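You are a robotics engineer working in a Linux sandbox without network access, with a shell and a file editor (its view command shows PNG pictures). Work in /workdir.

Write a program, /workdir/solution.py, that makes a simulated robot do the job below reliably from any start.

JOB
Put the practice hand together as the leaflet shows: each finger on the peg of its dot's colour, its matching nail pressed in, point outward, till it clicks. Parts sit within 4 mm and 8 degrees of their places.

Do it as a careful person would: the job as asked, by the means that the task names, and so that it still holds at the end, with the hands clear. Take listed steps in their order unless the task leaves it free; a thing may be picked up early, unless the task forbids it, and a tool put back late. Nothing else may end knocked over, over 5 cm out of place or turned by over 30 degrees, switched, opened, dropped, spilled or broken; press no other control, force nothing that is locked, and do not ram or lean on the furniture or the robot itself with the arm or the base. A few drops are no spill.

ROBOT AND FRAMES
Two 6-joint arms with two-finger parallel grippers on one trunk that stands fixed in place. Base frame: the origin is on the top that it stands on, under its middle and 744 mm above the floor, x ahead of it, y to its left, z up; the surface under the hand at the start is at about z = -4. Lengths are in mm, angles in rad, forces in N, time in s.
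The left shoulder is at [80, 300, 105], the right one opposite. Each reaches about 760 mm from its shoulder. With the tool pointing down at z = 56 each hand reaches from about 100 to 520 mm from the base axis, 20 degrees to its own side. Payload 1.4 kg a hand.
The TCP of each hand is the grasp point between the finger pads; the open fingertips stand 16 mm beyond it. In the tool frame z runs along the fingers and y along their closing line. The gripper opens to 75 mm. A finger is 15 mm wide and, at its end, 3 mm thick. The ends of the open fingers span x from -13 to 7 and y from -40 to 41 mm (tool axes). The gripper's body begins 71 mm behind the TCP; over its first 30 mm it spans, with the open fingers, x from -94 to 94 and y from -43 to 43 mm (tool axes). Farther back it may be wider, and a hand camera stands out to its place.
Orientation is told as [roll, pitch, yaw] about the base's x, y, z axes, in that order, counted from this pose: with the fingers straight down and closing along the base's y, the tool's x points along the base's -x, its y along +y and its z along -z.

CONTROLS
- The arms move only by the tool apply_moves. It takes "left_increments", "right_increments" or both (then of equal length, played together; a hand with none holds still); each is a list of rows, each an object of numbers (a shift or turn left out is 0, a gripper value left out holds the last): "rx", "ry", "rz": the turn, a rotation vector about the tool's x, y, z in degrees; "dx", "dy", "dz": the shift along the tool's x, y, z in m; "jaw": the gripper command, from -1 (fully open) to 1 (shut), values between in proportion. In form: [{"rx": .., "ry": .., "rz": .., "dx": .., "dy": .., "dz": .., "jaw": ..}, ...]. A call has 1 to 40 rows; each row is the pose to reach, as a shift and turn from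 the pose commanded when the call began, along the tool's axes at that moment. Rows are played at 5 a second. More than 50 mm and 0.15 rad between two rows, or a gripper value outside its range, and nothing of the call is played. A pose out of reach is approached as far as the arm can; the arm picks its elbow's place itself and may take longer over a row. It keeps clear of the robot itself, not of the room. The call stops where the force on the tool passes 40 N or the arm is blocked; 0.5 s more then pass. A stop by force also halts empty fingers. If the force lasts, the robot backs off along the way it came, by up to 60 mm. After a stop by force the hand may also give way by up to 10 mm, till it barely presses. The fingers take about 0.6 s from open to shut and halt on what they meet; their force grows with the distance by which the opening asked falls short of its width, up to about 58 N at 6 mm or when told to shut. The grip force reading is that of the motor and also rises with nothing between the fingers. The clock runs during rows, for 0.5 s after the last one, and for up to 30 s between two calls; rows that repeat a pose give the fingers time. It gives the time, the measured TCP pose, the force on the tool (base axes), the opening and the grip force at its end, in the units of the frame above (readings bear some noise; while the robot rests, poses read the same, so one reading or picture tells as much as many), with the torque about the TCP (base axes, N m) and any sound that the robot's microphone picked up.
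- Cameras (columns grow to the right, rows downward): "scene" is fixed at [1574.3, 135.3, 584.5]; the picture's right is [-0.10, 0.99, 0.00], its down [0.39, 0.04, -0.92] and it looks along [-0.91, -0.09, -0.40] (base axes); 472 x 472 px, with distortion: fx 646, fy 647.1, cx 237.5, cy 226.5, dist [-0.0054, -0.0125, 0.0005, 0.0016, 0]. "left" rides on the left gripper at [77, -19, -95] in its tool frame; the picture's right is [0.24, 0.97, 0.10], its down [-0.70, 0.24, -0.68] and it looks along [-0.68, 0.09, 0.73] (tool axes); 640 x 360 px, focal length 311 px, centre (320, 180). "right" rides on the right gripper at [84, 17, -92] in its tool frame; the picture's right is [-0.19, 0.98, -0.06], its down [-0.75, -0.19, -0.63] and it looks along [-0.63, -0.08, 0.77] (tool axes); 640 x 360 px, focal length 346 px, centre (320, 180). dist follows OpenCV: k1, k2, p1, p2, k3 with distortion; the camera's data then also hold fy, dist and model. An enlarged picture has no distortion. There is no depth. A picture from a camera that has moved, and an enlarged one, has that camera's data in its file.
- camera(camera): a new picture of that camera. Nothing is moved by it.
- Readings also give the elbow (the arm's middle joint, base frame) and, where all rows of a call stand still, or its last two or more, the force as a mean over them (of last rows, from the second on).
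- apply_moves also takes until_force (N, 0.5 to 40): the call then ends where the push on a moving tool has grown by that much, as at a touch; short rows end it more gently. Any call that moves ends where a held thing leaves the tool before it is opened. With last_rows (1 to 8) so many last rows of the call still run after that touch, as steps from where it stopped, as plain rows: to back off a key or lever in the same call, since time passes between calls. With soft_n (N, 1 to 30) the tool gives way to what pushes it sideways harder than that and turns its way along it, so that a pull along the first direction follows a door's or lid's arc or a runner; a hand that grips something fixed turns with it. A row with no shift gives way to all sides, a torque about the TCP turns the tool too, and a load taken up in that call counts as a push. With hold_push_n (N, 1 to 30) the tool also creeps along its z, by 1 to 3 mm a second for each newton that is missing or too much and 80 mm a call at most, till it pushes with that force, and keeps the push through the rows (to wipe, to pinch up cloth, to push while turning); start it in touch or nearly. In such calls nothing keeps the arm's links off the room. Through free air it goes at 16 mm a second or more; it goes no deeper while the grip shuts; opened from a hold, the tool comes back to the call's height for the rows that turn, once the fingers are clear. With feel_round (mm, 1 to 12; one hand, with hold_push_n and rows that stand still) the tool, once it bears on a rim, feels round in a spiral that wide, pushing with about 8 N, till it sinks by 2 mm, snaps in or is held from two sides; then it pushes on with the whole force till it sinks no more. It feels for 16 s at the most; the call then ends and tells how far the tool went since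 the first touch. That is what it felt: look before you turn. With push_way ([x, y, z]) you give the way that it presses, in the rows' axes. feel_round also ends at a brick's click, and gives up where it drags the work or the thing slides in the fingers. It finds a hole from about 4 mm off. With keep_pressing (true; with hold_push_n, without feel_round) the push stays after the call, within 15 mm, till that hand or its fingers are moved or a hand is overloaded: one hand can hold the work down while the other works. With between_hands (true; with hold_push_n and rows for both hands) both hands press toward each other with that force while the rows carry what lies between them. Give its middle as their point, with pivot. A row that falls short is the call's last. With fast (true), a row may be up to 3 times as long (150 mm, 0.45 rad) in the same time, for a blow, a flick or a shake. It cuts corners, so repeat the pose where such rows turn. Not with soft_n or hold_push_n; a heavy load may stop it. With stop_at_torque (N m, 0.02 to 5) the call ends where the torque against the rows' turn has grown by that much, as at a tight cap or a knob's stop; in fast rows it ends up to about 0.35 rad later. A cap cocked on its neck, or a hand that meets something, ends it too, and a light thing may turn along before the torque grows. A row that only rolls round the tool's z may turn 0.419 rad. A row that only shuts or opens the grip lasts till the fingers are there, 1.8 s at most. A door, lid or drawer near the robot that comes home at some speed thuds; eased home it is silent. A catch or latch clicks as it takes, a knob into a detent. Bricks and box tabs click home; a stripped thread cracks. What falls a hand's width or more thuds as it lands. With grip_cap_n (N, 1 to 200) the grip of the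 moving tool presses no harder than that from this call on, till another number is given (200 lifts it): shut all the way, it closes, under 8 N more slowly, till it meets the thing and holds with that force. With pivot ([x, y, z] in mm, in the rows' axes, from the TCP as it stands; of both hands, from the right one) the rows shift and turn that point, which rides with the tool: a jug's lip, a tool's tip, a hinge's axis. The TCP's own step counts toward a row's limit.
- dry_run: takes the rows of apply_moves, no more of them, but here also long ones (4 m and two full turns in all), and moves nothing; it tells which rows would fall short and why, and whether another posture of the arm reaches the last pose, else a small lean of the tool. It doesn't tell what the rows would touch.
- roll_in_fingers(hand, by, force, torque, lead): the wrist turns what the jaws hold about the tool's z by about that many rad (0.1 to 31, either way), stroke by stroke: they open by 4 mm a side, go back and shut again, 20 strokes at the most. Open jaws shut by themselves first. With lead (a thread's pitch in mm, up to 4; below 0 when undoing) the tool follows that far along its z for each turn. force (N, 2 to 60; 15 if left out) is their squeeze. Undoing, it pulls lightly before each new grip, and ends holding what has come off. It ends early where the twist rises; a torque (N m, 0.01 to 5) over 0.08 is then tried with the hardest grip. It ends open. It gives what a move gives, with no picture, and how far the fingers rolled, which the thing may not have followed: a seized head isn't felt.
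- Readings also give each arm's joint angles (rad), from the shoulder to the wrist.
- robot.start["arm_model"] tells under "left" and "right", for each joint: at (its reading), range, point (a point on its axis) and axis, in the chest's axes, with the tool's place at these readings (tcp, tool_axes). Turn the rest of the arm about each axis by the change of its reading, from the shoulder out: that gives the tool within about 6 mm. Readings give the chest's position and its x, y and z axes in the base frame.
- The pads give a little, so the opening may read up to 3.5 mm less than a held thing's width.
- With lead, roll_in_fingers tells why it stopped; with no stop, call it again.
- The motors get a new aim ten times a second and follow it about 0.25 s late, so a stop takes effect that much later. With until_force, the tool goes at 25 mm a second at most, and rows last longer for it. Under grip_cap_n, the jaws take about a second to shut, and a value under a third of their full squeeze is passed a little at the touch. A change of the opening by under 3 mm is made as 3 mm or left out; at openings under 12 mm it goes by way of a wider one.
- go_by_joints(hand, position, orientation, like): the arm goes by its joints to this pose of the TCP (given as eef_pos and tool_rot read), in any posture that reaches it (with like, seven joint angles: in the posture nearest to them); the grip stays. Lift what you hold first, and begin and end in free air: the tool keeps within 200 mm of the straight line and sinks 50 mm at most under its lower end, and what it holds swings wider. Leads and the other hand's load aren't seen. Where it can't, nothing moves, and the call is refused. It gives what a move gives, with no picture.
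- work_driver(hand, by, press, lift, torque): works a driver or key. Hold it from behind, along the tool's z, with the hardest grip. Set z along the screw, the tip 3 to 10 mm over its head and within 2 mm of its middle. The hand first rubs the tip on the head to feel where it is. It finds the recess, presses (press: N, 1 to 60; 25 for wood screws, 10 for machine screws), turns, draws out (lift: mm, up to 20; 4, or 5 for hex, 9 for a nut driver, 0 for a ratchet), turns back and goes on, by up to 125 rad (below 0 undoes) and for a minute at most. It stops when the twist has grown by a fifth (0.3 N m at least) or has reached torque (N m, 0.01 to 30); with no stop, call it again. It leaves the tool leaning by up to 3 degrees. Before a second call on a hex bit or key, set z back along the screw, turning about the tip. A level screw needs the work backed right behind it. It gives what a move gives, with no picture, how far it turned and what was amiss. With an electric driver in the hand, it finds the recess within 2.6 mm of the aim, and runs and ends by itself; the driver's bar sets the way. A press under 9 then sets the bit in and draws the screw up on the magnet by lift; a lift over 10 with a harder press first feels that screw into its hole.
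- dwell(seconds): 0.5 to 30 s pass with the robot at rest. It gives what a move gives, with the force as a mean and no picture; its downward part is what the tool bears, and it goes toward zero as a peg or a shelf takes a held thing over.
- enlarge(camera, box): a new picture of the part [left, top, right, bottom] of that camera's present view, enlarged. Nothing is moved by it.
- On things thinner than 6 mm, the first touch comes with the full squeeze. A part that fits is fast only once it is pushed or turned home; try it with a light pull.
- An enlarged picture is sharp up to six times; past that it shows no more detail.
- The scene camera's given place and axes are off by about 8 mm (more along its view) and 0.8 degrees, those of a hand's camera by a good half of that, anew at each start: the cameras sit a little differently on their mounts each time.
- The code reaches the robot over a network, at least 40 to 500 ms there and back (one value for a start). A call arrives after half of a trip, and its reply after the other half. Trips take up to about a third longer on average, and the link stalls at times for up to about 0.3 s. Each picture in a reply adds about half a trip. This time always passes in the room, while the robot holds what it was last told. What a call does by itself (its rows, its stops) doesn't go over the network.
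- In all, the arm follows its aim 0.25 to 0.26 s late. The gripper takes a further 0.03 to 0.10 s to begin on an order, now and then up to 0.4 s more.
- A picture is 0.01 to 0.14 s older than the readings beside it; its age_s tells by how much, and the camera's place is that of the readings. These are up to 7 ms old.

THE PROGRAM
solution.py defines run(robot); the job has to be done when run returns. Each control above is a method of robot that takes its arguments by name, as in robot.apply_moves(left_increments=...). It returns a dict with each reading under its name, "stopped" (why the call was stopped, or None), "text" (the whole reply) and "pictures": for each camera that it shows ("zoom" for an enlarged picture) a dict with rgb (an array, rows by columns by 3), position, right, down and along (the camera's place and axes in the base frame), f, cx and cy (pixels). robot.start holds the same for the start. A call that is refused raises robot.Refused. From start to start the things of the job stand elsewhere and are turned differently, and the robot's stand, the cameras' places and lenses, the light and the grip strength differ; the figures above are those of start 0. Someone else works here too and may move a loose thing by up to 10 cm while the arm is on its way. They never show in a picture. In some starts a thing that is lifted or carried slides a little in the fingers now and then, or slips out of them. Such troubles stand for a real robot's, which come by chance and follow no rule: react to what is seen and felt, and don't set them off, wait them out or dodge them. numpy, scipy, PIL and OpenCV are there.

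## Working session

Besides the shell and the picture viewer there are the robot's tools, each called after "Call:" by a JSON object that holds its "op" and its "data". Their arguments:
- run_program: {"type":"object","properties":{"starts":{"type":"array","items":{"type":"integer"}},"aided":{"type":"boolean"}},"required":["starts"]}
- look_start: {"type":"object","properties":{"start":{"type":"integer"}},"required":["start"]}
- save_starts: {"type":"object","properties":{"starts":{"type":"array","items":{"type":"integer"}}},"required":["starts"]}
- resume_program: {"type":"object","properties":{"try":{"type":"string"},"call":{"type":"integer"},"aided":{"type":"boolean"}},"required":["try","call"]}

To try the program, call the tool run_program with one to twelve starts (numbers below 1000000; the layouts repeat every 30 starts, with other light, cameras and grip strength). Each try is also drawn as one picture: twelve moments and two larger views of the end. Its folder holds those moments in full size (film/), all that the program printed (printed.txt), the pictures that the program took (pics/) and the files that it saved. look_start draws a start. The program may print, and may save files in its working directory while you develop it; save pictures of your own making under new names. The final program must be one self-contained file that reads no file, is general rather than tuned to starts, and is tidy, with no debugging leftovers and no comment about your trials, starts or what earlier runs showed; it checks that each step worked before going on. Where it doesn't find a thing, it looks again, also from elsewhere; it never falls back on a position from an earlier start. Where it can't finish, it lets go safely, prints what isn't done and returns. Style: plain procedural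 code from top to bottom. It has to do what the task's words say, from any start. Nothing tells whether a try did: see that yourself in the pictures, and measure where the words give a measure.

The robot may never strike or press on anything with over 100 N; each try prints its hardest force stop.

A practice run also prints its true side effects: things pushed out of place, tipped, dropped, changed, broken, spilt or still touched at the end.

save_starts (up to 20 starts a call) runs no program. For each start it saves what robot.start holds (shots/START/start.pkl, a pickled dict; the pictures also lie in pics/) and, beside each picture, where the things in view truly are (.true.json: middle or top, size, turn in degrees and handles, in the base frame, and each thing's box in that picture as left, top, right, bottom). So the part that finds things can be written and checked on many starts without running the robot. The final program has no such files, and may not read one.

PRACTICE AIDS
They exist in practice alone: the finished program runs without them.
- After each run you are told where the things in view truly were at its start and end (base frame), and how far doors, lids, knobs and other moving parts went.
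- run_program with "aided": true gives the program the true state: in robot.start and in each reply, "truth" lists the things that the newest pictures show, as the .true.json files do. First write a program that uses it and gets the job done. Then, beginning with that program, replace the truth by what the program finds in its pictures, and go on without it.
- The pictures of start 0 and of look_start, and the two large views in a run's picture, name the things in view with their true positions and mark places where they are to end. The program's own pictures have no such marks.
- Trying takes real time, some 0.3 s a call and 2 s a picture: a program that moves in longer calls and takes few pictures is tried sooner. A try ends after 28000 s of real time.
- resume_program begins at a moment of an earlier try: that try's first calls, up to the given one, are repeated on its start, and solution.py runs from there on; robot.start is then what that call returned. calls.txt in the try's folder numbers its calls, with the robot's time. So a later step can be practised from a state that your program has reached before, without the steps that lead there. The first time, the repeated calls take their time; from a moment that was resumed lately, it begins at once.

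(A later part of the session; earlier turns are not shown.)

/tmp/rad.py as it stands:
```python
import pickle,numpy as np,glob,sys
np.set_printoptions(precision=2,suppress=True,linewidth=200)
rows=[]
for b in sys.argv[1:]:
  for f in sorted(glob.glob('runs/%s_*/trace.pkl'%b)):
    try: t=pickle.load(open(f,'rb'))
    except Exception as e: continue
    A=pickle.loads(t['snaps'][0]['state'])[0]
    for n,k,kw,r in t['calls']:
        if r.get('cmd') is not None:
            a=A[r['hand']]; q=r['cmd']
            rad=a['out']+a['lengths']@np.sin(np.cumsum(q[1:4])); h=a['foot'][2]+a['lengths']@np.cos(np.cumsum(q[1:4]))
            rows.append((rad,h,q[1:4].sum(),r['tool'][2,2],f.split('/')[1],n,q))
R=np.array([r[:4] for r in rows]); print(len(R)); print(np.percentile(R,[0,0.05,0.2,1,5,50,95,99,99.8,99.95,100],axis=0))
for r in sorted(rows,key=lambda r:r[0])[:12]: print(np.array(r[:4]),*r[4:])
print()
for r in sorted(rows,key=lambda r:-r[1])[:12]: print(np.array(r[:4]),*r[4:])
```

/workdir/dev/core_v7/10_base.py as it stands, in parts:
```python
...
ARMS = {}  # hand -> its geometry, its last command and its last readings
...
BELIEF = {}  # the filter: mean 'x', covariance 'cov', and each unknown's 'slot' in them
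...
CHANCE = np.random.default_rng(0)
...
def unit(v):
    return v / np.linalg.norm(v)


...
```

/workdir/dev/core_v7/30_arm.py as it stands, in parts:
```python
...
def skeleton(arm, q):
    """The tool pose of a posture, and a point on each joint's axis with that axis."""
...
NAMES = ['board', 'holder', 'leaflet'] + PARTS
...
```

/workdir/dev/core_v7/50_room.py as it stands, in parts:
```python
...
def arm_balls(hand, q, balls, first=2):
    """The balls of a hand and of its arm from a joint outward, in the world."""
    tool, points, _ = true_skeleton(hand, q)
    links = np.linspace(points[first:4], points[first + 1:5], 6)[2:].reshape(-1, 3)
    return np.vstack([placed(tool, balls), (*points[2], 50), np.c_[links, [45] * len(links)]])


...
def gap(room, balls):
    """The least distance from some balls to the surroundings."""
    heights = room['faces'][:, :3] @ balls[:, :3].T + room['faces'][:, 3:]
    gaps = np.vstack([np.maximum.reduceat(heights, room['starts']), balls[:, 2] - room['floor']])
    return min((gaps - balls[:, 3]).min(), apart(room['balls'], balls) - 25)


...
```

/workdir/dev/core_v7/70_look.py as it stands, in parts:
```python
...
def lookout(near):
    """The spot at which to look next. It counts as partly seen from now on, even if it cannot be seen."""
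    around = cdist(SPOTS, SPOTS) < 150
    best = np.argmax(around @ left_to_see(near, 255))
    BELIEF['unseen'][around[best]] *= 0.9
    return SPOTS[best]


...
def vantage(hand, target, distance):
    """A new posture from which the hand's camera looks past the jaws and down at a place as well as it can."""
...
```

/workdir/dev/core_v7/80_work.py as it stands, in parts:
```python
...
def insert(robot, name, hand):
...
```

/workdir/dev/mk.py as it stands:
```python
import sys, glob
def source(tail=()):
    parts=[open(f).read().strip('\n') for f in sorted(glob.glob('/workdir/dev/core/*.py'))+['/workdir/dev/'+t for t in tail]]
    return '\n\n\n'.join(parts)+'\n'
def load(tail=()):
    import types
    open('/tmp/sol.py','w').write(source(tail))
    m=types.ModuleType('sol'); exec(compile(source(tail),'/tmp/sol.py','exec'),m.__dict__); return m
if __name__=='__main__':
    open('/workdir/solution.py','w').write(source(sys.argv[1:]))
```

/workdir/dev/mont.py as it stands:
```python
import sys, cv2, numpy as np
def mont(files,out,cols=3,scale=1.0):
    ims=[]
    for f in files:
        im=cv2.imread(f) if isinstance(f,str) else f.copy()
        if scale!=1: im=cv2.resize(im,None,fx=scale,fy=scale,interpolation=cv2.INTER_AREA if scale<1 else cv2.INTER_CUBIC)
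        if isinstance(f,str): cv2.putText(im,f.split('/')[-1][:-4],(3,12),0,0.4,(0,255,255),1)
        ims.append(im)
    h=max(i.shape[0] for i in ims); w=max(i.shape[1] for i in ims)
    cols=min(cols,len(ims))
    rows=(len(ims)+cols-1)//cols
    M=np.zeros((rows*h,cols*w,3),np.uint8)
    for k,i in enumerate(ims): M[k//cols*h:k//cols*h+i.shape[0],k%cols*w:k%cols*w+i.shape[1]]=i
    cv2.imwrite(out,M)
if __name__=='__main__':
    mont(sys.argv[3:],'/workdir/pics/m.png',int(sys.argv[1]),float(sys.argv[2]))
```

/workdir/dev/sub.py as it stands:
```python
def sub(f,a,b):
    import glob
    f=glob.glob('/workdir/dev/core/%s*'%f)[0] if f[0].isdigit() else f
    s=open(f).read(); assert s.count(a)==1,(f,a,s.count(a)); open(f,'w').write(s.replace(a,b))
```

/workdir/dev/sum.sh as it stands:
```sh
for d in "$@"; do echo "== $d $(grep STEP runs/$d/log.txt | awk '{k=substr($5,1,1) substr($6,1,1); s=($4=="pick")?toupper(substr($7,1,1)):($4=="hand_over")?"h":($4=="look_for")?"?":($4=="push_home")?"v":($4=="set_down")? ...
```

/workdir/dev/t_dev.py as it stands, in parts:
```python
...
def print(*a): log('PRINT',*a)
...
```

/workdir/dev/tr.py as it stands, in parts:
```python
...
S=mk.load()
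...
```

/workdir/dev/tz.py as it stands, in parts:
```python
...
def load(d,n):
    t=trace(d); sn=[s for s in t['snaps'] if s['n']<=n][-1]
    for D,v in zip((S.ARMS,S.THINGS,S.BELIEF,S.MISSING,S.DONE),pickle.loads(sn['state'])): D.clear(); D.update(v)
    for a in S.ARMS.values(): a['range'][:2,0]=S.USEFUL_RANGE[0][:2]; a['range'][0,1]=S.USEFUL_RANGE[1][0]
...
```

```bash
cd /workdir; cat >> /tmp/rad.py <<'E'
print()
ok=[r for r in rows if r[0]>100 and r[4]!='028_start153']
Q=np.array([r[6] for r in ok]); print(np.percentile(Q,[0,0.1,1,50,99,99.9,100],axis=0))
for r in sorted(ok,key=lambda r:r[2])[:8]: print(np.array(r[:4]),*r[4:])
print()
for r in sorted(ok,key=lambda r:-r[3])[:30:3]: print(np.array(r[:4]),*r[4:])
print()
for r in sorted(ok,key=lambda r:-r[1])[:8]: print(np.array(r[:4]),*r[4:])
E
python3 /tmp/rad.py 024 025 026 027 028 | tail -37; cat dev/core/60_plan.py
```

```text
[150.59 618.22   1.48   0.08] 028_start153 138 [-0.13 -0.05  0.33  1.2   0.28  1.09]

[[-1.93 -0.5   0.22 -1.16 -1.32 -1.99]
 [-1.92 -0.47  0.23 -0.29 -1.1  -1.98]
 [-1.34 -0.4   0.34  0.22 -0.72 -1.97]
 [ 0.2   0.42  1.32  1.3   0.    0.12]
 [ 1.4   1.11  2.32  1.7   0.68  1.98]
 [ 1.49  1.23  2.53  1.73  0.89  1.99]
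 [ 1.85  1.36  2.61  1.75  1.32  2.  ]]
[231.55 422.35   0.49   0.22] 024_start120 20 [-1.35 -0.29  1.86 -1.08  1.32  1.56]
[251.28 407.73   0.8    0.19] 025_start153 70 [-1.34 -0.28  1.86 -0.78  1.32  1.58]
[258.15 287.08   0.92   0.22] 025_start162 703 [-0.12 -0.16  2.24 -1.16 -1.28  0.11]
[555.54 144.55   0.94   0.23] 024_start136 936 [-0.66  1.19  0.8  -1.04 -1.11 -1.66]
[263.59 289.25   1.04   0.22] 025_start162 704 [-0.19 -0.17  2.21 -1.   -1.23 -0.01]
[587.87 168.11   1.06   0.23] 024_start136 918 [-0.79  1.3   0.44 -0.68 -1.   -1.8 ]
[587.87 168.11   1.06   0.23] 024_start136 935 [-0.79  1.3   0.44 -0.68 -1.   -1.8 ]
[270.44 296.91   1.11   0.22] 025_start162 705 [-0.26 -0.18  2.16 -0.88 -1.17 -0.09]

[290.86 303.99   1.14   0.23] 025_start162 714 [-0.36 -0.11  2.07 -0.82 -1.11 -0.15]
[587.87 168.11   1.06   0.23] 024_start136 918 [-0.79  1.3   0.44 -0.68 -1.   -1.8 ]
[277.69 300.7    1.13   0.23] 025_start162 709 [-0.31 -0.16  2.12 -0.83 -1.14 -0.13]
[258.15 287.08   0.92   0.22] 025_start162 703 [-0.12 -0.16  2.24 -1.16 -1.28  0.11]
[280.75 302.48   1.15   0.22] 025_start162 710 [-0.33 -0.16  2.11 -0.8  -1.13 -0.15]
[561.46 311.43   1.43   0.09] 024_start120 637 [-0.09  0.99  0.37  0.07 -0.22 -1.97]
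[565.61 268.44   1.44   0.05] 024_start120 626 [-0.09  0.99  0.55 -0.09 -0.19 -1.96]
[293.43 396.65   1.65  -0.05] 028_start162 92 [ 1.43 -0.19  1.61  0.23 -1.32 -1.98]
[569.41 251.75   1.64  -0.13] 024_start120 615 [-0.08  1.01  0.52  0.11 -0.16 -1.38]
[568.54 270.95   1.72  -0.22] 024_start120 560 [-0.07  1.03  0.37  0.32 -0.22 -1.31]

[157.26 515.94   2.32  -0.64] 027_start30 44 [-0.39 -0.24  0.87  1.7   0.46 -1.98]
[174.76 507.52   2.25  -0.65] 026_start8 5 [ 0.2  -0.25  0.95  1.55  0.    0.  ]
[174.76 507.52   2.25  -0.63] 026_start8 31 [ 0.2  -0.25  0.95  1.55  0.    0.  ]
[174.76 507.52   2.25  -0.63] 026_start8 79 [ 0.2  -0.25  0.95  1.55  0.    0.  ]
[174.76 507.52   2.25  -0.63] 026_start8 104 [ 0.2  -0.25  0.95  1.55  0.    0.  ]
[174.76 507.52   2.25  -0.63] 026_start8 119 [ 0.2  -0.25  0.95  1.55  0.    0.  ]
[174.76 507.52   2.25  -0.63] 026_start8 149 [ 0.2  -0.25  0.95  1.55  0.    0.  ]
[174.76 507.52   2.25  -0.63] 026_start8 179 [ 0.2  -0.25  0.95  1.55  0.    0.  ]
# ---------------------------------------------------------------- choosing grips
# A grip is the tool's pose on a part; a hold is a hand with a grip.

HOVER = 40  # mm above a part or its seat, from where a hand looks and goes straight down
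STAND_OFF = 80  # mm from a part in the other hand, from where a hand goes straight in
PITCHES = np.r_[np.arange(-5, 6) * 0.14, np.outer((-1, 1), (0.77, 0.83, 0.87, 0.91, 0.95)).ravel()]


def span(name, grip):
    """How wide a part is between the jaws of a grip."""
    colour, sort = name.split()
    box = np.array((2 * FINGER[colour][1], 33, FINGER_TOP) if sort == 'finger' else (2 * NAIL[colour], 20, 14.6))
    x, y, z = size_of(name) * box * grip[:3, 1]
    return min((np.hypot(x, z) + abs(y)) / (1.001 - grip[1, 1] ** 2), 67)


def grip_cost(name, grip):
    """How badly a grip serves: it should be square to the part, from above, and near a finger's socket."""
    finger, tilt, skew = name.endswith('finger'), abs(grip[::2, 1]).min(), abs(grip[1, 1])
    askew = tilt + 1.2 * skew + 4 * finger * max(tilt - 0.2, 0)
    off = (moved(grip, (0, 0, 11))[1] + (15 if finger else 2.5)) / 10
    return 4 * np.arcsin(grip[1, 2]) ** 2 + 4 * askew + 3 * (abs(grip[0, 2]) > -grip[2, 2]) + min(off ** 2, 3)


def grips(name, up=UP):
    """Ways to hold a part whose axes have this way up, roughly the best first: their cost, and the grip."""
    colour, sort = name.split()
    size, face = size_of(name), turn(1, np.round(np.arctan2(up[0], up[2] + 0.2) / (np.pi / 2)) * np.pi / 2)
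    if sort == 'finger':
        places = [(-14, 10.5), (-22, 10), (3, 10.5), (8, 10.5), (28 - FINGER[colour][0], 7)]
        skews, sides, sole = np.arange(-2, 3) * 0.26, np.arange(-2, 3) * 0.18, 1.5
    else:
        places, skews, sides, sole = [(-2.5, 7.3), (-15.5, 6.8)], (-0.3, 0, 0.3), np.arange(-4, 5) * 0.18, 0.6
    tools, floor = np.eye(4)[None], (skin_of(name) @ up).min() * size + sole
    for choices in ([at(0, y * size, z * size) @ face for y, z in places], [turn(2, angle) for angle in skews],
                    [turn(1, angle) for angle in sides], [turn(0, angle) for angle in PITCHES],
                    [at(yaw=way * np.pi / 2) @ DOWN @ at(z=-JAW_TIP) for way in (-1, 1)]):
        tools = (tools[:, None] @ np.array(choices)).reshape(-1, 4, 4)
    for tool in sorted(tools, key=lambda tool: grip_cost(name, tool)):
        shut, wide = (moved(tool, jaw_cuts(opening)[:, 0]) for opening in (15, span(name, tool) + 8))
        bite = ((moved(tool, (0, 0, JAW_TIP)) - shut) @ face[:3, 2]).max(1).min()
        wanted = 7.5 if sort == 'finger' else 4 if abs(face[0, 2]) > 0.5 else max(0.8 + 3 * abs(tool[1, 2]), 1.2)
        sink, fall = -tool[:3, 2] @ face[:3, 2], max(-tool[:3, 2] @ up, 0.1)
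        depth = min((wanted - bite) / sink, ((wide @ up).min() - floor) / fall, 6)
        least = -1.7 if sort == 'finger' else -0.6 if up[2] > 0.9 else -2
        if fall > 0.4 and bite + depth * sink > least and moved(tool, (0, 0, JAW_TIP + depth))[1] < 8.5:
            yield grip_cost(name, tool), tool @ at(z=depth)


def tries(tool):
    """How often a hand has gone for this pose before. A similar one counts half."""
    return sum((abs(tool - other) < k * np.array([1, 1, 1, 60])).all() for other in TRIED for k in (0.05, 0.4)) / 2


def trouble(hand, tool, room, opening, spare):
    """How awkward it is to come straight down to a pose: 0 if not at all, inf if it cannot be done."""
    q = reach(hand, tool, 0.06)
    high = None if q is None else reach(hand, at(z=HOVER) @ tool, 0.04)
    if high is None:
        return np.inf
    balls = hand_balls(hand, opening)
    free = min(clearance(hand, q, room, balls), clearance(hand, high, room, balls) - 3)
    slack = abs(q[:, None] - ARMS[hand]['range']).min()
    return np.inf if free < -1 else max(spare - free, 0) + 3 * max(-free, 0) + 4 * max(0.2 - slack, 0) + 0.7 * tries(tool)


def seating(name, hand, grip, room):
    """How awkward it is to seat a part with a hold."""
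    cost = grip_cost(name, grip)
    return cost + trouble(hand, seat_pose(name) @ grip, room, span(name, grip) + 2, 0.5) if cost < 2.6 else np.inf


def seatings(name):
    """The three best holds for seating a part, and the cost above which it pays to change to them."""
    rooms, best = {hand: surroundings(hand, riders(name)) for hand in HANDS}, [(np.inf,)] * 3
    for cost, grip in grips(name):
        if cost > min(best[-1][0], 2.6):
            break
        best += [(seating(name, hand, grip, rooms[hand]), hand, grip) for hand in HANDS]
        best = sorted(best, key=lambda option: option[0])[:3]
    if best[0][0] == np.inf:
        raise RuntimeError("no hand can reach the %s's seat" % name)
    return [option[1:] for option in best if option[0] < np.inf], best[0][0] + (1 if name.endswith('finger') else 2)


def catches(name):
    """The grips by which a hand takes a part from the other: from above, or a pinch of a nail's point."""
    square = [grip for cost, grip in itertools.takewhile(lambda option: option[0] < 3.4, grips(name))
              if abs(grip[0, 1]) > 0.999 and abs(grip[1, 2]) < 0.45 and (cost < 1 or name.endswith('finger'))]
    point = at(0, -12 * size_of(name), 6.8 * size_of(name)) @ turn(0, np.pi / 2)
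    return square + [point @ DOWN @ at(z=-JAW_TIP, yaw=yaw) for yaw in (0, np.pi) if name.endswith('nail')]


def side_by_side(name, hand, grip, catch):
    """Is there room on a part for one hand with a grip and the other with a catch?"""
    hands = ((hand, grip), (other_hand(hand), catch))
    return apart(*(placed(tool, np.vstack([hand_balls(owner, span(name, tool) + more) for more in (-4, 2, 8)]))
                   for owner, tool in hands)) > 2.5


def best_pick(name):
    """The hold by which to pick a part up, with a view to what has to follow, or None."""
    here, detour, offers = rigid(place_of(name)), seatings(name)[1], catches(name)
    without = riders(name) + ['holder'] * (THINGS[name]['parent'] == 'holder')
    rooms, best, least = {hand: surroundings(hand, without) for hand in HANDS}, None, np.inf
    for cost, grip in grips(name, here[2, :3]):
        if cost + min(cost, detour) > least or best and cost > best[0] + 1.5:
            break
        for hand in HANDS:
            total = cost + trouble(hand, here @ grip, rooms[hand], span(name, grip) + 8, 2.5)
            if total < least:
                total += min(seating(name, hand, grip, rooms[hand]), detour)
            if total < least and here[2, 2] < 0.9:
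                total += 0 if any(side_by_side(name, hand, grip, catch) for catch in offers) else 3
            if total < least:
                best, least = (cost, hand, grip), total
    return best and best[1:]


def rake(name, hand):
    """The pose in which a hand's shut jaws lie over a finger's back, and the way from there toward its arm."""
    x, y, _ = moved(place_of(name), middle_of(name)) - ARMS[hand]['foot']
    out, room = at(*ARMS[hand]['foot'][:2], 20 * size_of(name), np.arctan2(y, x)), surroundings(hand, PARTS)
    way = -60 * out[:3, 0]
    for yaw, lean, roll in itertools.product((0, -0.3, 0.3), np.arange(0.4, 1.25, 0.05), (-np.pi / 2, np.pi / 2)):
        tool = out @ at(np.hypot(x, y) + 12, yaw=yaw) @ turn(1, -lean) @ DOWN @ at(z=-JAW_TIP, yaw=roll)
        if all(trouble(hand, at(*shift) @ tool, room, 0, 8) < 5 for shift in (-way / 12, way)):
            return tool, way
    return miss(name, 'no hand can reach the %s')


def free_spot(name, lie, holds):
    """A pose for a part on the bare table between the things that suits all these holds, or None."""
    rooms = {hand: surroundings(hand) for hand in HANDS}
    taken = [arm['foot'][:2] for arm in ARMS.values()] + BELIEF['table']
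    sides, things = ConvexHull(taken).equations, dict(rooms[holds[0][0]], floor=-np.inf)
    spots = CHANCE.uniform(np.min(taken, axis=0), np.max(taken, axis=0), (1500, 2))
    spots = spots[(spots @ sides[:, :2].T + sides[:, 2]).max(1) < -40]
    cost = sum((np.linalg.norm(spots - ARMS[hand]['foot'][:2], axis=1) - 340) ** 2 / 100 for hand, _ in holds)
    cost += 0.1 * np.linalg.norm(spots - place_of(name)[:2, 3], axis=1)
    corners = np.c_[corners_of(name), np.zeros(len(corners_of(name)))]
    poses = (at(x, y, 0, CHANCE.uniform(-np.pi, np.pi)) @ lie for x, y in spots[np.argsort(cost)])
    for T in itertools.islice((T for T in poses if gap(things, placed(T, corners)) > 35), 150):
        if all(trouble(hand, T @ grip, rooms[hand], span(name, grip) + 8, 0.3) < 0.2 for hand, grip in holds):
            return T
    return None


def meeting_costs(giver, q, grip, catch, rooms):
    """A little for the height, and far more for joints near their ends and for too little room."""
    spot, taker = skeleton(ARMS[giver], q)[0] @ np.linalg.inv(grip), other_hand(giver)
    yield (spot[2, 3] / 500) ** 2 + max(abs(spot[1, 3]) - 200, 0) / 200
    postures = []
    for back, (hand, tool) in itertools.product((0, STAND_OFF), ((giver, grip), (taker, catch))):
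        arm, tool = ARMS[hand], spot @ tool @ at(z=-back)
        q = posture(arm, tool, stretch=True)
        yield 10 * np.maximum(0.22 + (arm['range'] - q[:, None]) * [1, -1], 0).sum() + max(0.5 - q[2], 0)
        yield np.linalg.norm((skeleton(arm, q)[0] - tool)[:3, 3]) / 20 if q[2] < 0.1 else 0
        postures.append((hand, q))
    bodies = [arm_balls(hand, q, ROUGH_HAND) for hand, q in postures]
    yield max(20 - apart(bodies[0][-8:], bodies[1]), 20 - apart(bodies[0], bodies[1][-8:]), 0) / 10
    for (hand, _), body in zip(postures, bodies):
        body = np.vstack([body, (*spot[:3, 3], 70)])
        yield max(40 - gap(rooms[hand], body), beyond_work(body) - 85, 0) / 15


def meeting(giver, grip, catch):
    """A pose for a part in the air in which one hand can give it to the other, or None."""
    rooms = {hand: surroundings(hand) for hand in HANDS}
    q, cost = best_posture(giver, meeting_costs, grip, catch, rooms)
    return skeleton(ARMS[giver], q)[0] @ np.linalg.inv(grip) if cost < 1 else None
```

```bash
cd /workdir/dev; python3 - <<'E'
from sub import sub
sub('30','''def within_range(arm, q, spare):''','''def outreach(arm, q):
    """How far the wrist is ahead of the arm's upright axis. Near or behind it, the arm would swing round."""
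    return arm['out'] + arm['lengths'] @ np.sin(np.cumsum(q[1:4]))


def within_range(arm, q, spare):''')
sub('50','''    return gap(room, arm_balls(hand, q, balls))''','''    return min(gap(room, arm_balls(hand, q, balls)), outreach(ARMS[hand], q) - 70)''')
sub('50','''    low, high = (ARMS[hand]['range'] + [0.08, -0.08]).T
    best, least = ARMS[hand]['q'], np.inf
    for spread in np.r_[np.zeros(1500), np.geomspace(0.5, 0.02, 1500)]:
        q = np.clip(CHANCE.normal(best, spread), low, high) if spread else CHANCE.uniform(low, high)
        for total''','''    arm = ARMS[hand]
    (low, high), best, least = (arm['range'] + [0.08, -0.08]).T, arm['q'], np.inf
    seeds = np.vstack([CHANCE.normal(arm['rest'], [.8, .15, .2, .2, .4, 1.5], (500, 6)),
                       CHANCE.uniform(low, high, (1500, 6))])
    nearer = (CHANCE.normal(best, spread) for spread in np.geomspace(0.5, 0.02, 1500))
    for q in itertools.chain(seeds, nearer):
        q = np.clip(q, low, high)
        if outreach(arm, q) < 130:
            continue
        for total''')
sub('70','''    camera = skeleton(ARMS[hand], q)[0] @ ARMS[hand]['mount']
    sight''','''    tool = skeleton(ARMS[hand], q)[0]
    yield 5 * max(tool[2, 2] + 0.1, 0)
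    camera = tool @ ARMS[hand]['mount']
    sight''')
E
cat tp.sh; cat tz.py; ls
```

```text
export OMP_NUM_THREADS=1; (python3 dev/smoke.py ${A:-$(seq 0 14)} > /tmp/a.txt 2>&1 & sleep 1; python3 dev/smoke.py ${B:-$(seq 15 29)} > /tmp/b.txt 2>&1; wait); cat /tmp/a.txt /tmp/b.txt
# tz.py RUN n name : best pick at the last snapshot before n
import sys,time,numpy as np
from tr import *
def load(d,n):
    t=trace(d); sn=[s for s in t['snaps'] if s['n']<=n][-1]
    for D,v in zip((S.ARMS,S.THINGS,S.BELIEF,S.MISSING,S.DONE),pickle.loads(sn['state'])): D.clear(); D.update(v)
    for a in S.ARMS.values(): a['range'][:2,0]=S.USEFUL_RANGE[0][:2]; a['range'][0,1]=S.USEFUL_RANGE[1][0]
def _g(g): return '%s p%d r%d k%d %s'%(S.moved(g,(0,0,S.JAW_TIP)).round(1),np.degrees(np.arcsin(np.clip(g[1,2],-1,1))),np.degrees(np.arctan2(g[0,2],-g[2,2])),np.degrees(g[1,1]),'rt'[int(g[1,0]<0)])
if __name__=='__main__':
  for a in sys.argv[1:]:
    d,n,name=a.split(':'); load(d,int(n)); T=S.rigid(S.place_of(name)); t0=time.time()
    try:
        h,g=S.best_pick(name); room=S.surroundings(h,[name]); q=S.reach(h,T@g)
        print(a,T[:2,3].round(),round(np.degrees(S.heading(T))),h,_g(g),'tilt %d cost %.1f'%(np.degrees(np.arcsin(g[2,1])),S.grip_cost(name,g)),'free %.1f'%S.clearance(h,q,room,S.hand_balls(h,S.span(name,g)+8)),q,'%.0fs'%(time.time()-t0))
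    except RuntimeError as e: print(a,T[:2,3].round(),round(np.degrees(S.heading(T))),e,'%.0fs'%(time.time()-t0))
C10.pkl
C7.pkl
K10.pkl
L.sh
P.pkl
calls.py
core
core_v1
core_v2
core_v3
core_v4
core_v5
core_v6
core_v7
edge.py
fake.py
gt.py
ident.py
k.py
kin.py
leaf.pkl
mk.py
mont.py
off.py
ortho.py
palm.npy
pl.py
plot.py
pr.py
shapes.py
smoke.py
sub.py
sum.sh
t.py
t_dev.py
t_drag.py
t_drop.py
t_ins.py
t_rake.py
t_rec.py
t_survey.py
t_tilt.py
t_top.py
tb.py
tc.py
tc2.py
tcov.py
td.py
tf.py
tg.py
th.py
ti.py
ti2.py
tk.py
tk2.py
tl.py
tm.py
tm2.py
tn.py
tn2.py
tp.py
tp.sh
tq.py
tr.py
ts.py
tst.py
tt.py
tv.py
tz.py
viz.py
x0.py
x1.py
x2.py
```

```bash
cd /workdir && python3 dev/mk.py t_rec.py t_dev.py && cd dev && head -20 tr.py && cat > /tmp/tw.py <<'E'
import sys; sys.path.insert(0,'.')
from tz import *
np.set_printoptions(precision=2,suppress=True,linewidth=200)
for d,n,h in (('028_start153',88,'right'),('025_start158',57,'right'),('024_start117',44,'left'),('028_start162',116,'right'),('028_start162',80,'right'),('024_start120',19,'left')):
    load(d,n)
    for i in range(4):
        t0=time.time()
        tgt=S.lookout((360,S.ARMS[h]['foot'][1]/3,0)); q=S.vantage(h,tgt,520)
        T=S.skeleton(S.ARMS[h],q)[0]; C=T@S.ARMS[h]['mount']; s=tgt-C[:3,3]
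        S.BELIEF['unseen'][np.linalg.norm(S.SPOTS-tgt,axis=1)<200]*=.3
        print(d,n,tgt,q,'out %d tz %.2f dist %d off %d'%(S.outreach(S.ARMS[h],q),T[2,2],np.linalg.norm(s),np.degrees(np.arccos(S.unit(s)@C[:3,:3]@[0,-.14,.99]))),[k for k in S.NAMES[:8] if k not in S.THINGS],'%.1fs'%(time.time()-t0))
E
python3 /tmp/tw.py
```

```text
import mk,pickle,cv2,glob,numpy as np,viz
from mont import mont
np.set_printoptions(precision=2,suppress=True,linewidth=200)
S=mk.load()
def trace(d): 
    t=pickle.load(open(f'/workdir/runs/{d}/trace.pkl','rb')); t['dir']=d
    fs=sorted((f for f in glob.glob(f'/workdir/runs/{d}/pics/*.png') if '/000_' not in f),key=lambda f:int(f.split('/')[-1].split('_')[0]))
    t['files']=dict(zip([c[0] for c in t['calls'] if c[1] in('camera','enlarge')],fs)); return t
def restore(t,sn):
    for D,v in zip((S.ARMS,S.THINGS,S.BELIEF,S.MISSING,S.DONE),pickle.loads(sn['state'])): D.clear(); D.update(v)
    v=dict(sn['view']); v['pictures']=[dict(p,rgb=cv2.imread(t['files'][int(p['file'].split('_')[0])])[...,::-1].copy()) for p in v['pictures']]
    if v['big']: S.sharpen(v)
    return v
def snap(t,n,k=0): return [s for s in t['snaps'] if s['n']==n and s['kind']!='plan'][k]
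if __name__=='__main__':
    import sys; t=trace(sys.argv[1]); ims=[]
    for n in map(int,sys.argv[3:]):
        sn=snap(t,n); v=restore(t,sn)
        if v['big']: ims.append(cv2.resize(viz.overlay(S,v,list(S.THINGS)),(640,360),interpolation=cv2.INTER_AREA)); continue
        names,a,k=sn['args']; print(n,S.measure(v,names,*a,**k)); ims+=[viz.overlay(S,v,names,j) for j in range(len(v['pictures']))]
028_start153 88 [ 300. -320.    0.] [-0.37 -0.22  1.1   1.7   0.23 -1.79] out 195 tz -0.82 dist 452 off 20 ['leaflet'] 0.5s
028_start153 88 [100. -40.   0.] [ 0.84 -0.21  1.06  1.7   0.15  1.98] out 196 tz -0.82 dist 491 off 30 ['leaflet'] 0.6s
028_start153 88 [540. -80.   0.] [ 0.06  0.2   0.73  1.64  0.55 -1.96] out 314 tz -0.72 dist 501 off 4 ['leaflet'] 0.5s
028_start153 88 [ 420. -400.    0.] [-0.26 -0.08  0.84  1.7   0.1  -1.65] out 218 tz -0.77 dist 493 off 17 ['leaflet'] 0.5s
025_start158 57 [ 300. -200.    0.] [-0.33 -0.3   1.28  1.7   0.54 -1.97] out 184 tz -0.77 dist 463 off 13 ['purple finger'] 0.6s
025_start158 57 [380.  80.   0.] [ 0.59  0.25  0.69  1.68  0.56 -1.98] out 325 tz -0.74 dist 486 off 1 ['purple finger'] 0.4s
025_start158 57 [ 460. -320.    0.] [-0.56 -0.31  1.3   1.7   0.65 -1.98] out 181 tz -0.71 dist 485 off 7 ['purple finger'] 0.5s
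025_start158 57 [100. -40.   0.] [ 1.38  0.02  0.91  1.7  -0.16  1.98] out 262 tz -0.86 dist 455 off 28 ['purple finger'] 0.6s
024_start117 44 [340. 240.   0.] [-0.64 -0.26  1.24  1.7   0.6  -1.98] out 194 tz -0.74 dist 455 off 11 ['leaflet', 'yellow finger'] 0.5s
024_start117 44 [500.   0.   0.] [-0.31  0.13  0.82  1.68 -0.65  1.96] out 296 tz -0.70 dist 510 off 6 ['leaflet', 'yellow finger'] 0.4s
024_start117 44 [220. -40.   0.] [-1.34 -0.13  1.07  1.7   0.4  -1.96] out 223 tz -0.80 dist 464 off 7 ['leaflet', 'yellow finger'] 0.4s
024_start117 44 [580. 120.   0.] [ 0.08  0.3   0.67  1.67 -0.76  1.98] out 342 tz -0.64 dist 503 off 2 ['leaflet', 'yellow finger'] 0.4s
028_start162 116 [ 180. -240.    0.] [-0.43 -0.23  1.13  1.7   0.53 -1.93] out 196 tz -0.74 dist 509 off 30 ['holder'] 0.8s
028_start162 116 [ 460. -320.    0.] [ 0.12 -0.15  1.05  1.7  -0.45  1.98] out 215 tz -0.77 dist 495 off 9 ['holder'] 0.5s
028_start162 116 [100. -40.   0.] [ 1.48 -0.23  1.07  1.7  -0.2   1.98] out 191 tz -0.81 dist 466 off 27 ['holder'] 0.6s
028_start162 116 [380.  40.   0.] [ 0.47  0.16  0.73  1.7   0.53 -1.96] out 295 tz -0.73 dist 498 off 2 ['holder'] 0.4s
028_start162 80 [ 220. -240.    0.] [-0.04 -0.2   1.07  1.7   0.33 -1.98] out 199 tz -0.79 dist 489 off 24 ['holder'] 0.7s
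028_start162 80 [ 460. -280.    0.] [-0.44 -0.13  1.05  1.7   0.56 -1.98] out 225 tz -0.73 dist 493 off 4 ['holder'] 0.5s
028_start162 80 [380.  40.   0.] [ 0.49  0.14  0.77  1.69  0.45 -1.98] out 291 tz -0.77 dist 488 off 5 ['holder'] 0.5s
028_start162 80 [100. -80.   0.] [ 1.41 -0.18  1.05  1.7  -0.27  1.94] out 204 tz -0.81 dist 473 off 31 ['holder'] 0.7s
024_start120 19 [380. 240.   0.] [ 0.22 -0.29  1.22  1.7  -0.35  1.98] out 183 tz -0.82 dist 449 off 11 ['board', 'leaflet', 'teal finger', 'blue finger', 'yellow finger', 'purple finger', 'red finger'] 0.4s
024_start120 19 [340. -80.   0.] [-0.88 -0.    0.83  1.69  0.09 -1.79] out 249 tz -0.81 dist 494 off 11 ['board', 'leaflet', 'teal finger', 'blue finger', 'yellow finger', 'purple finger', 'red finger'] 0.4s
024_start120 19 [540. 120.   0.] [-0.06  0.18  0.78  1.68 -0.48  1.98] out 308 tz -0.78 dist 477 off 1 ['board', 'leaflet', 'teal finger', 'blue finger', 'yellow finger', 'purple finger', 'red finger'] 0.4s
024_start120 19 [220. 160.   0.] [-0.4  -0.28  1.15  1.7   0.06 -1.98] out 179 tz -0.84 dist 469 off 27 ['board', 'leaflet', 'teal finger', 'blue finger', 'yellow finger', 'purple finger', 'red finger'] 0.5s
```

```bash
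cd /workdir && cat /tmp/fh.py; python3 /tmp/fh.py 024 025 026 027 | sed -E 's/ [hb][0-9]+[+-?!X]//g' | paste -sd'|' | fold -w 220; bash dev/sum.sh 028_start180 028_start162 028_start5 028_start177 028_start156 028_start157 028_start159 028_start161 028_start163 028_start165 028_start167
```

```text
import glob,re,pickle,sys,numpy as np
names={'holder':'nail holder','board':'practice hand board','leaflet':'leaflet'}
for f in sorted(sum((glob.glob(f'/workdir/runs/{b}_*/log.txt') for b in sys.argv[1:]),[])):
    t=pickle.load(open(f.replace('log.txt','trace.pkl'),'rb')); out=[]
    for k,tn in names.items():
        H=[(n,x) for n,_,_,r in t['calls'] for x in r.get('truth') or [] if x['name']==tn]
        for l in open(f):
            m=re.match(r' *(\d+) .*find . %s (True|False) (\S*)(.*)'%k,l)
            if not m or not H: continue
            n=int(m[1])
            if m[2]=='False': out.append('%s%d-'%(k[0],n)); continue
            p=np.array([float(v) for v in re.findall(r'-?\d+\.',m[4])]); x=min(H,key=lambda h:abs(h[0]-n))[1]; e=np.linalg.norm(p[:2]-x['centre'][:2])
            out.append('%s%d%s'%(k[0],n,'+' if e<30 else ' WRONG(%s@%d,%d)'%(m[3],*p[:2])))
    print(f.split('/')[3],' '.join(out[:14]))
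024_start117 l42- l91+|024_start118 l42+|024_start120 l43- l54+|024_start123 l42+|024_start130 l19+ l31+ l44+ l68+|024_start132 l42- l53+|024_start136 l31+ l43+|024_start139 l19+ l30+ l53- l77+|024_start143 l19+ l31+ l43
+|024_start150 l42+ l53+|025_start151 WRONG(hoh:67@270,-200) l30- l42- l53+|025_start153 l67+|025_start154 l19- l30- l53+|025_start155 l42+ l54-|025_start158 l31+ l43+ l68+|025_start160 l19+ l43+|025_start162 WRONG(hoh:1
00@569,-461) l42+ l66+|025_start164 l19+ l53+|025_start173 l19+ l54+|025_start180 l42+ l54-|026_start0 l31- l43+|026_start1 l42+ l54- l78+|026_start14 l19+ l30+ l54+|026_start2 l19+ l31+|026_start3 l42+|026_start4 l19 WR
ONG(lel:33@615,-12) l31+|026_start5 WRONG(hoh:58@620,-16) l43+|026_start8 l19- l30- l42- l54+|027_start0 l31- l55+|027_start153 l89+|027_start180 l42+ l53+|027_start27 l42- l78- l90+|027_start3 l42+|027_start30 l31- l43+
 l54+|027_start57 l31- l43+|027_start90 l42+
== 028_start180  tf:R_Li bf:Ri yf:R_Li pf:d?R_Li rf:R_Li? tn:Riv bn:Ri yn:R_Liiv pn:R_Li rn:R_Li :I
 111 139.0 measure r tef:64 NOT teal finger
 394 542.1 measure r ref:50 NOT red finger
 500 696.6 PRINT the teal nail is not home yet
 630 883.6 PRINT the yellow nail has not gone into its seat
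 655 919.0 TEXT ['heard: pop'] None
 661 928.2 PRINT the yellow nail is not home yet
== 028_start162  tf:Ri bf:Ri yf:Ri pf:Ri rf:L_Ri? tn:Ri bn:Ri yn:Ri pn:Ri rn:Ri :I
 53 38.9 measure r ref:65 NOT red finger
 78 66.9 measure l lel:38 NOT leaflet
 102 93.2 measure r puf:0 NOT purple finger
 102 93.2 measure r ref:9 NOT red finger
 142 151.3 measure r tef:0 NOT teal finger
 142 151.3 measure r blf:16 NOT blue finger
 142 151.3 measure r puf:0 NOT purple finger
 142 151.3 measure r ref:0 NOT red finger
 154 165.7 measure r puf:0 NOT purple finger
 154 165.7 measure r ref:0 NOT red finger
 167 178.4 measure r hoh:20 NOT holder
 178 183.1 measure r hoh:28 NOT holder
== 028_start5  tf:Lii bf:Ri yf:L_Ri pf:L_Ri rf:Ri? tn:Ri bn:Ri yn:Ri pn:Ri rn:Ri :I
 167 175.6 PRINT something is in the way of the left hand
 248 280.0 measure l yef:68 NOT yellow finger
 421 491.5 measure r ref:66 NOT red finger
== 028_start177  tf:R_Ri bf:R_Ri yf:R_Ri pf:L_Ri rf:Ri? tn:Li bn:Ri yn:Ri pn:Rii rn:Ri :I
 127 118.1 measure l puf:0 NOT purple finger
 138 123.6 measure l ref:0 NOT red finger
 155 148.0 measure r tef:46 NOT teal finger
 603 617.2 PRINT something is in the way of the right hand
== 028_start156  tf:L_Li bf:Li yf:Li pf:Li rf:L_Ri? tn:Ri bn:Ri yn:Ri pn:Riv rn:Ri :I
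 76 52.3 measure l ref:38 NOT red finger
 88 64.9 measure r hoh:52 NOT holder
 339 304.0 measure l ref:38 NOT red finger
 561 522.5 PRINT the purple nail is not home yet
== 028_start157  tf:Li bf:Li yf:Li pf:Li rf:Li? tn:Riv?v bn:Ri yn:R_?Lhh_Li pn:Ri rn:R_Li :I
 282 353.2 measure l ref:29 NOT red finger
 355 462.7 PRINT the teal nail is not home yet
 375 490.6 PRINT something is in the way of the left hand
 478 642.5 TEXT ['stopped in row 24 (right hand): the held thing left the tool; the commanded pose is now the measured one'] stopp
 478 642.5 PRINT the right arm stopped: stopped in row 24 (right hand): the held thing left the tool; the commanded pose is now th
 536 729.2 measure r yen:67 NOT yellow nail
== 028_start159  tf:Ri bf:L_Li yf:Li pf:Li rf:Ri?? tn:Ri bn:Ri yn:Ri pn:Ri rn:Ri :I
 111 116.0 measure r hoh:52 NOT holder
 122 125.2 measure r hoh:24 NOT holder
 233 272.9 measure l blf:44 NOT blue finger
== 028_start161  tf:L_Li bf:L_Li yf:L_Li pf:L_Lii rf:Ri?? tn:Ri bn:Ri yn:Ri pn:Riiv rn:Rii :I
 394 418.1 PRINT the purple finger has not gone into its seat
 635 677.3 PRINT the purple nail has not gone into its seat
 664 718.6 PRINT the purple nail is not home yet
 729 794.2 PRINT the red nail has not gone into its seat
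== 028_start163  tf:Ri bf:Li yf:L_Ri pf:Ri rf:L_Ri? tn:Ri bn:Ri yn:Ri pn:Ri rn:Ri :I
 77 85.3 measure r hoh:52 NOT holder
 90 101.9 measure l hoh:58 NOT holder
 101 111.9 measure l ref:23 NOT red finger
== 028_start165  tf:Li bf:Li yf:Li pf:L_Ri rf:Li? tn:Ri bn:Ri yn:Ri pn:Ri rn:Ri :I
 126 152.7 measure r hoh:73 NOT holder
 137 162.0 measure r hoh:48 NOT holder
== 028_start167  tf:Li bf:L_Ri yf:Li pf:Li rf:Li? tn:Ri bn:Ri yn:Ri pn:Ri rn:Ri :I
 67 82.4 measure r lel:46 NOT leaflet
```

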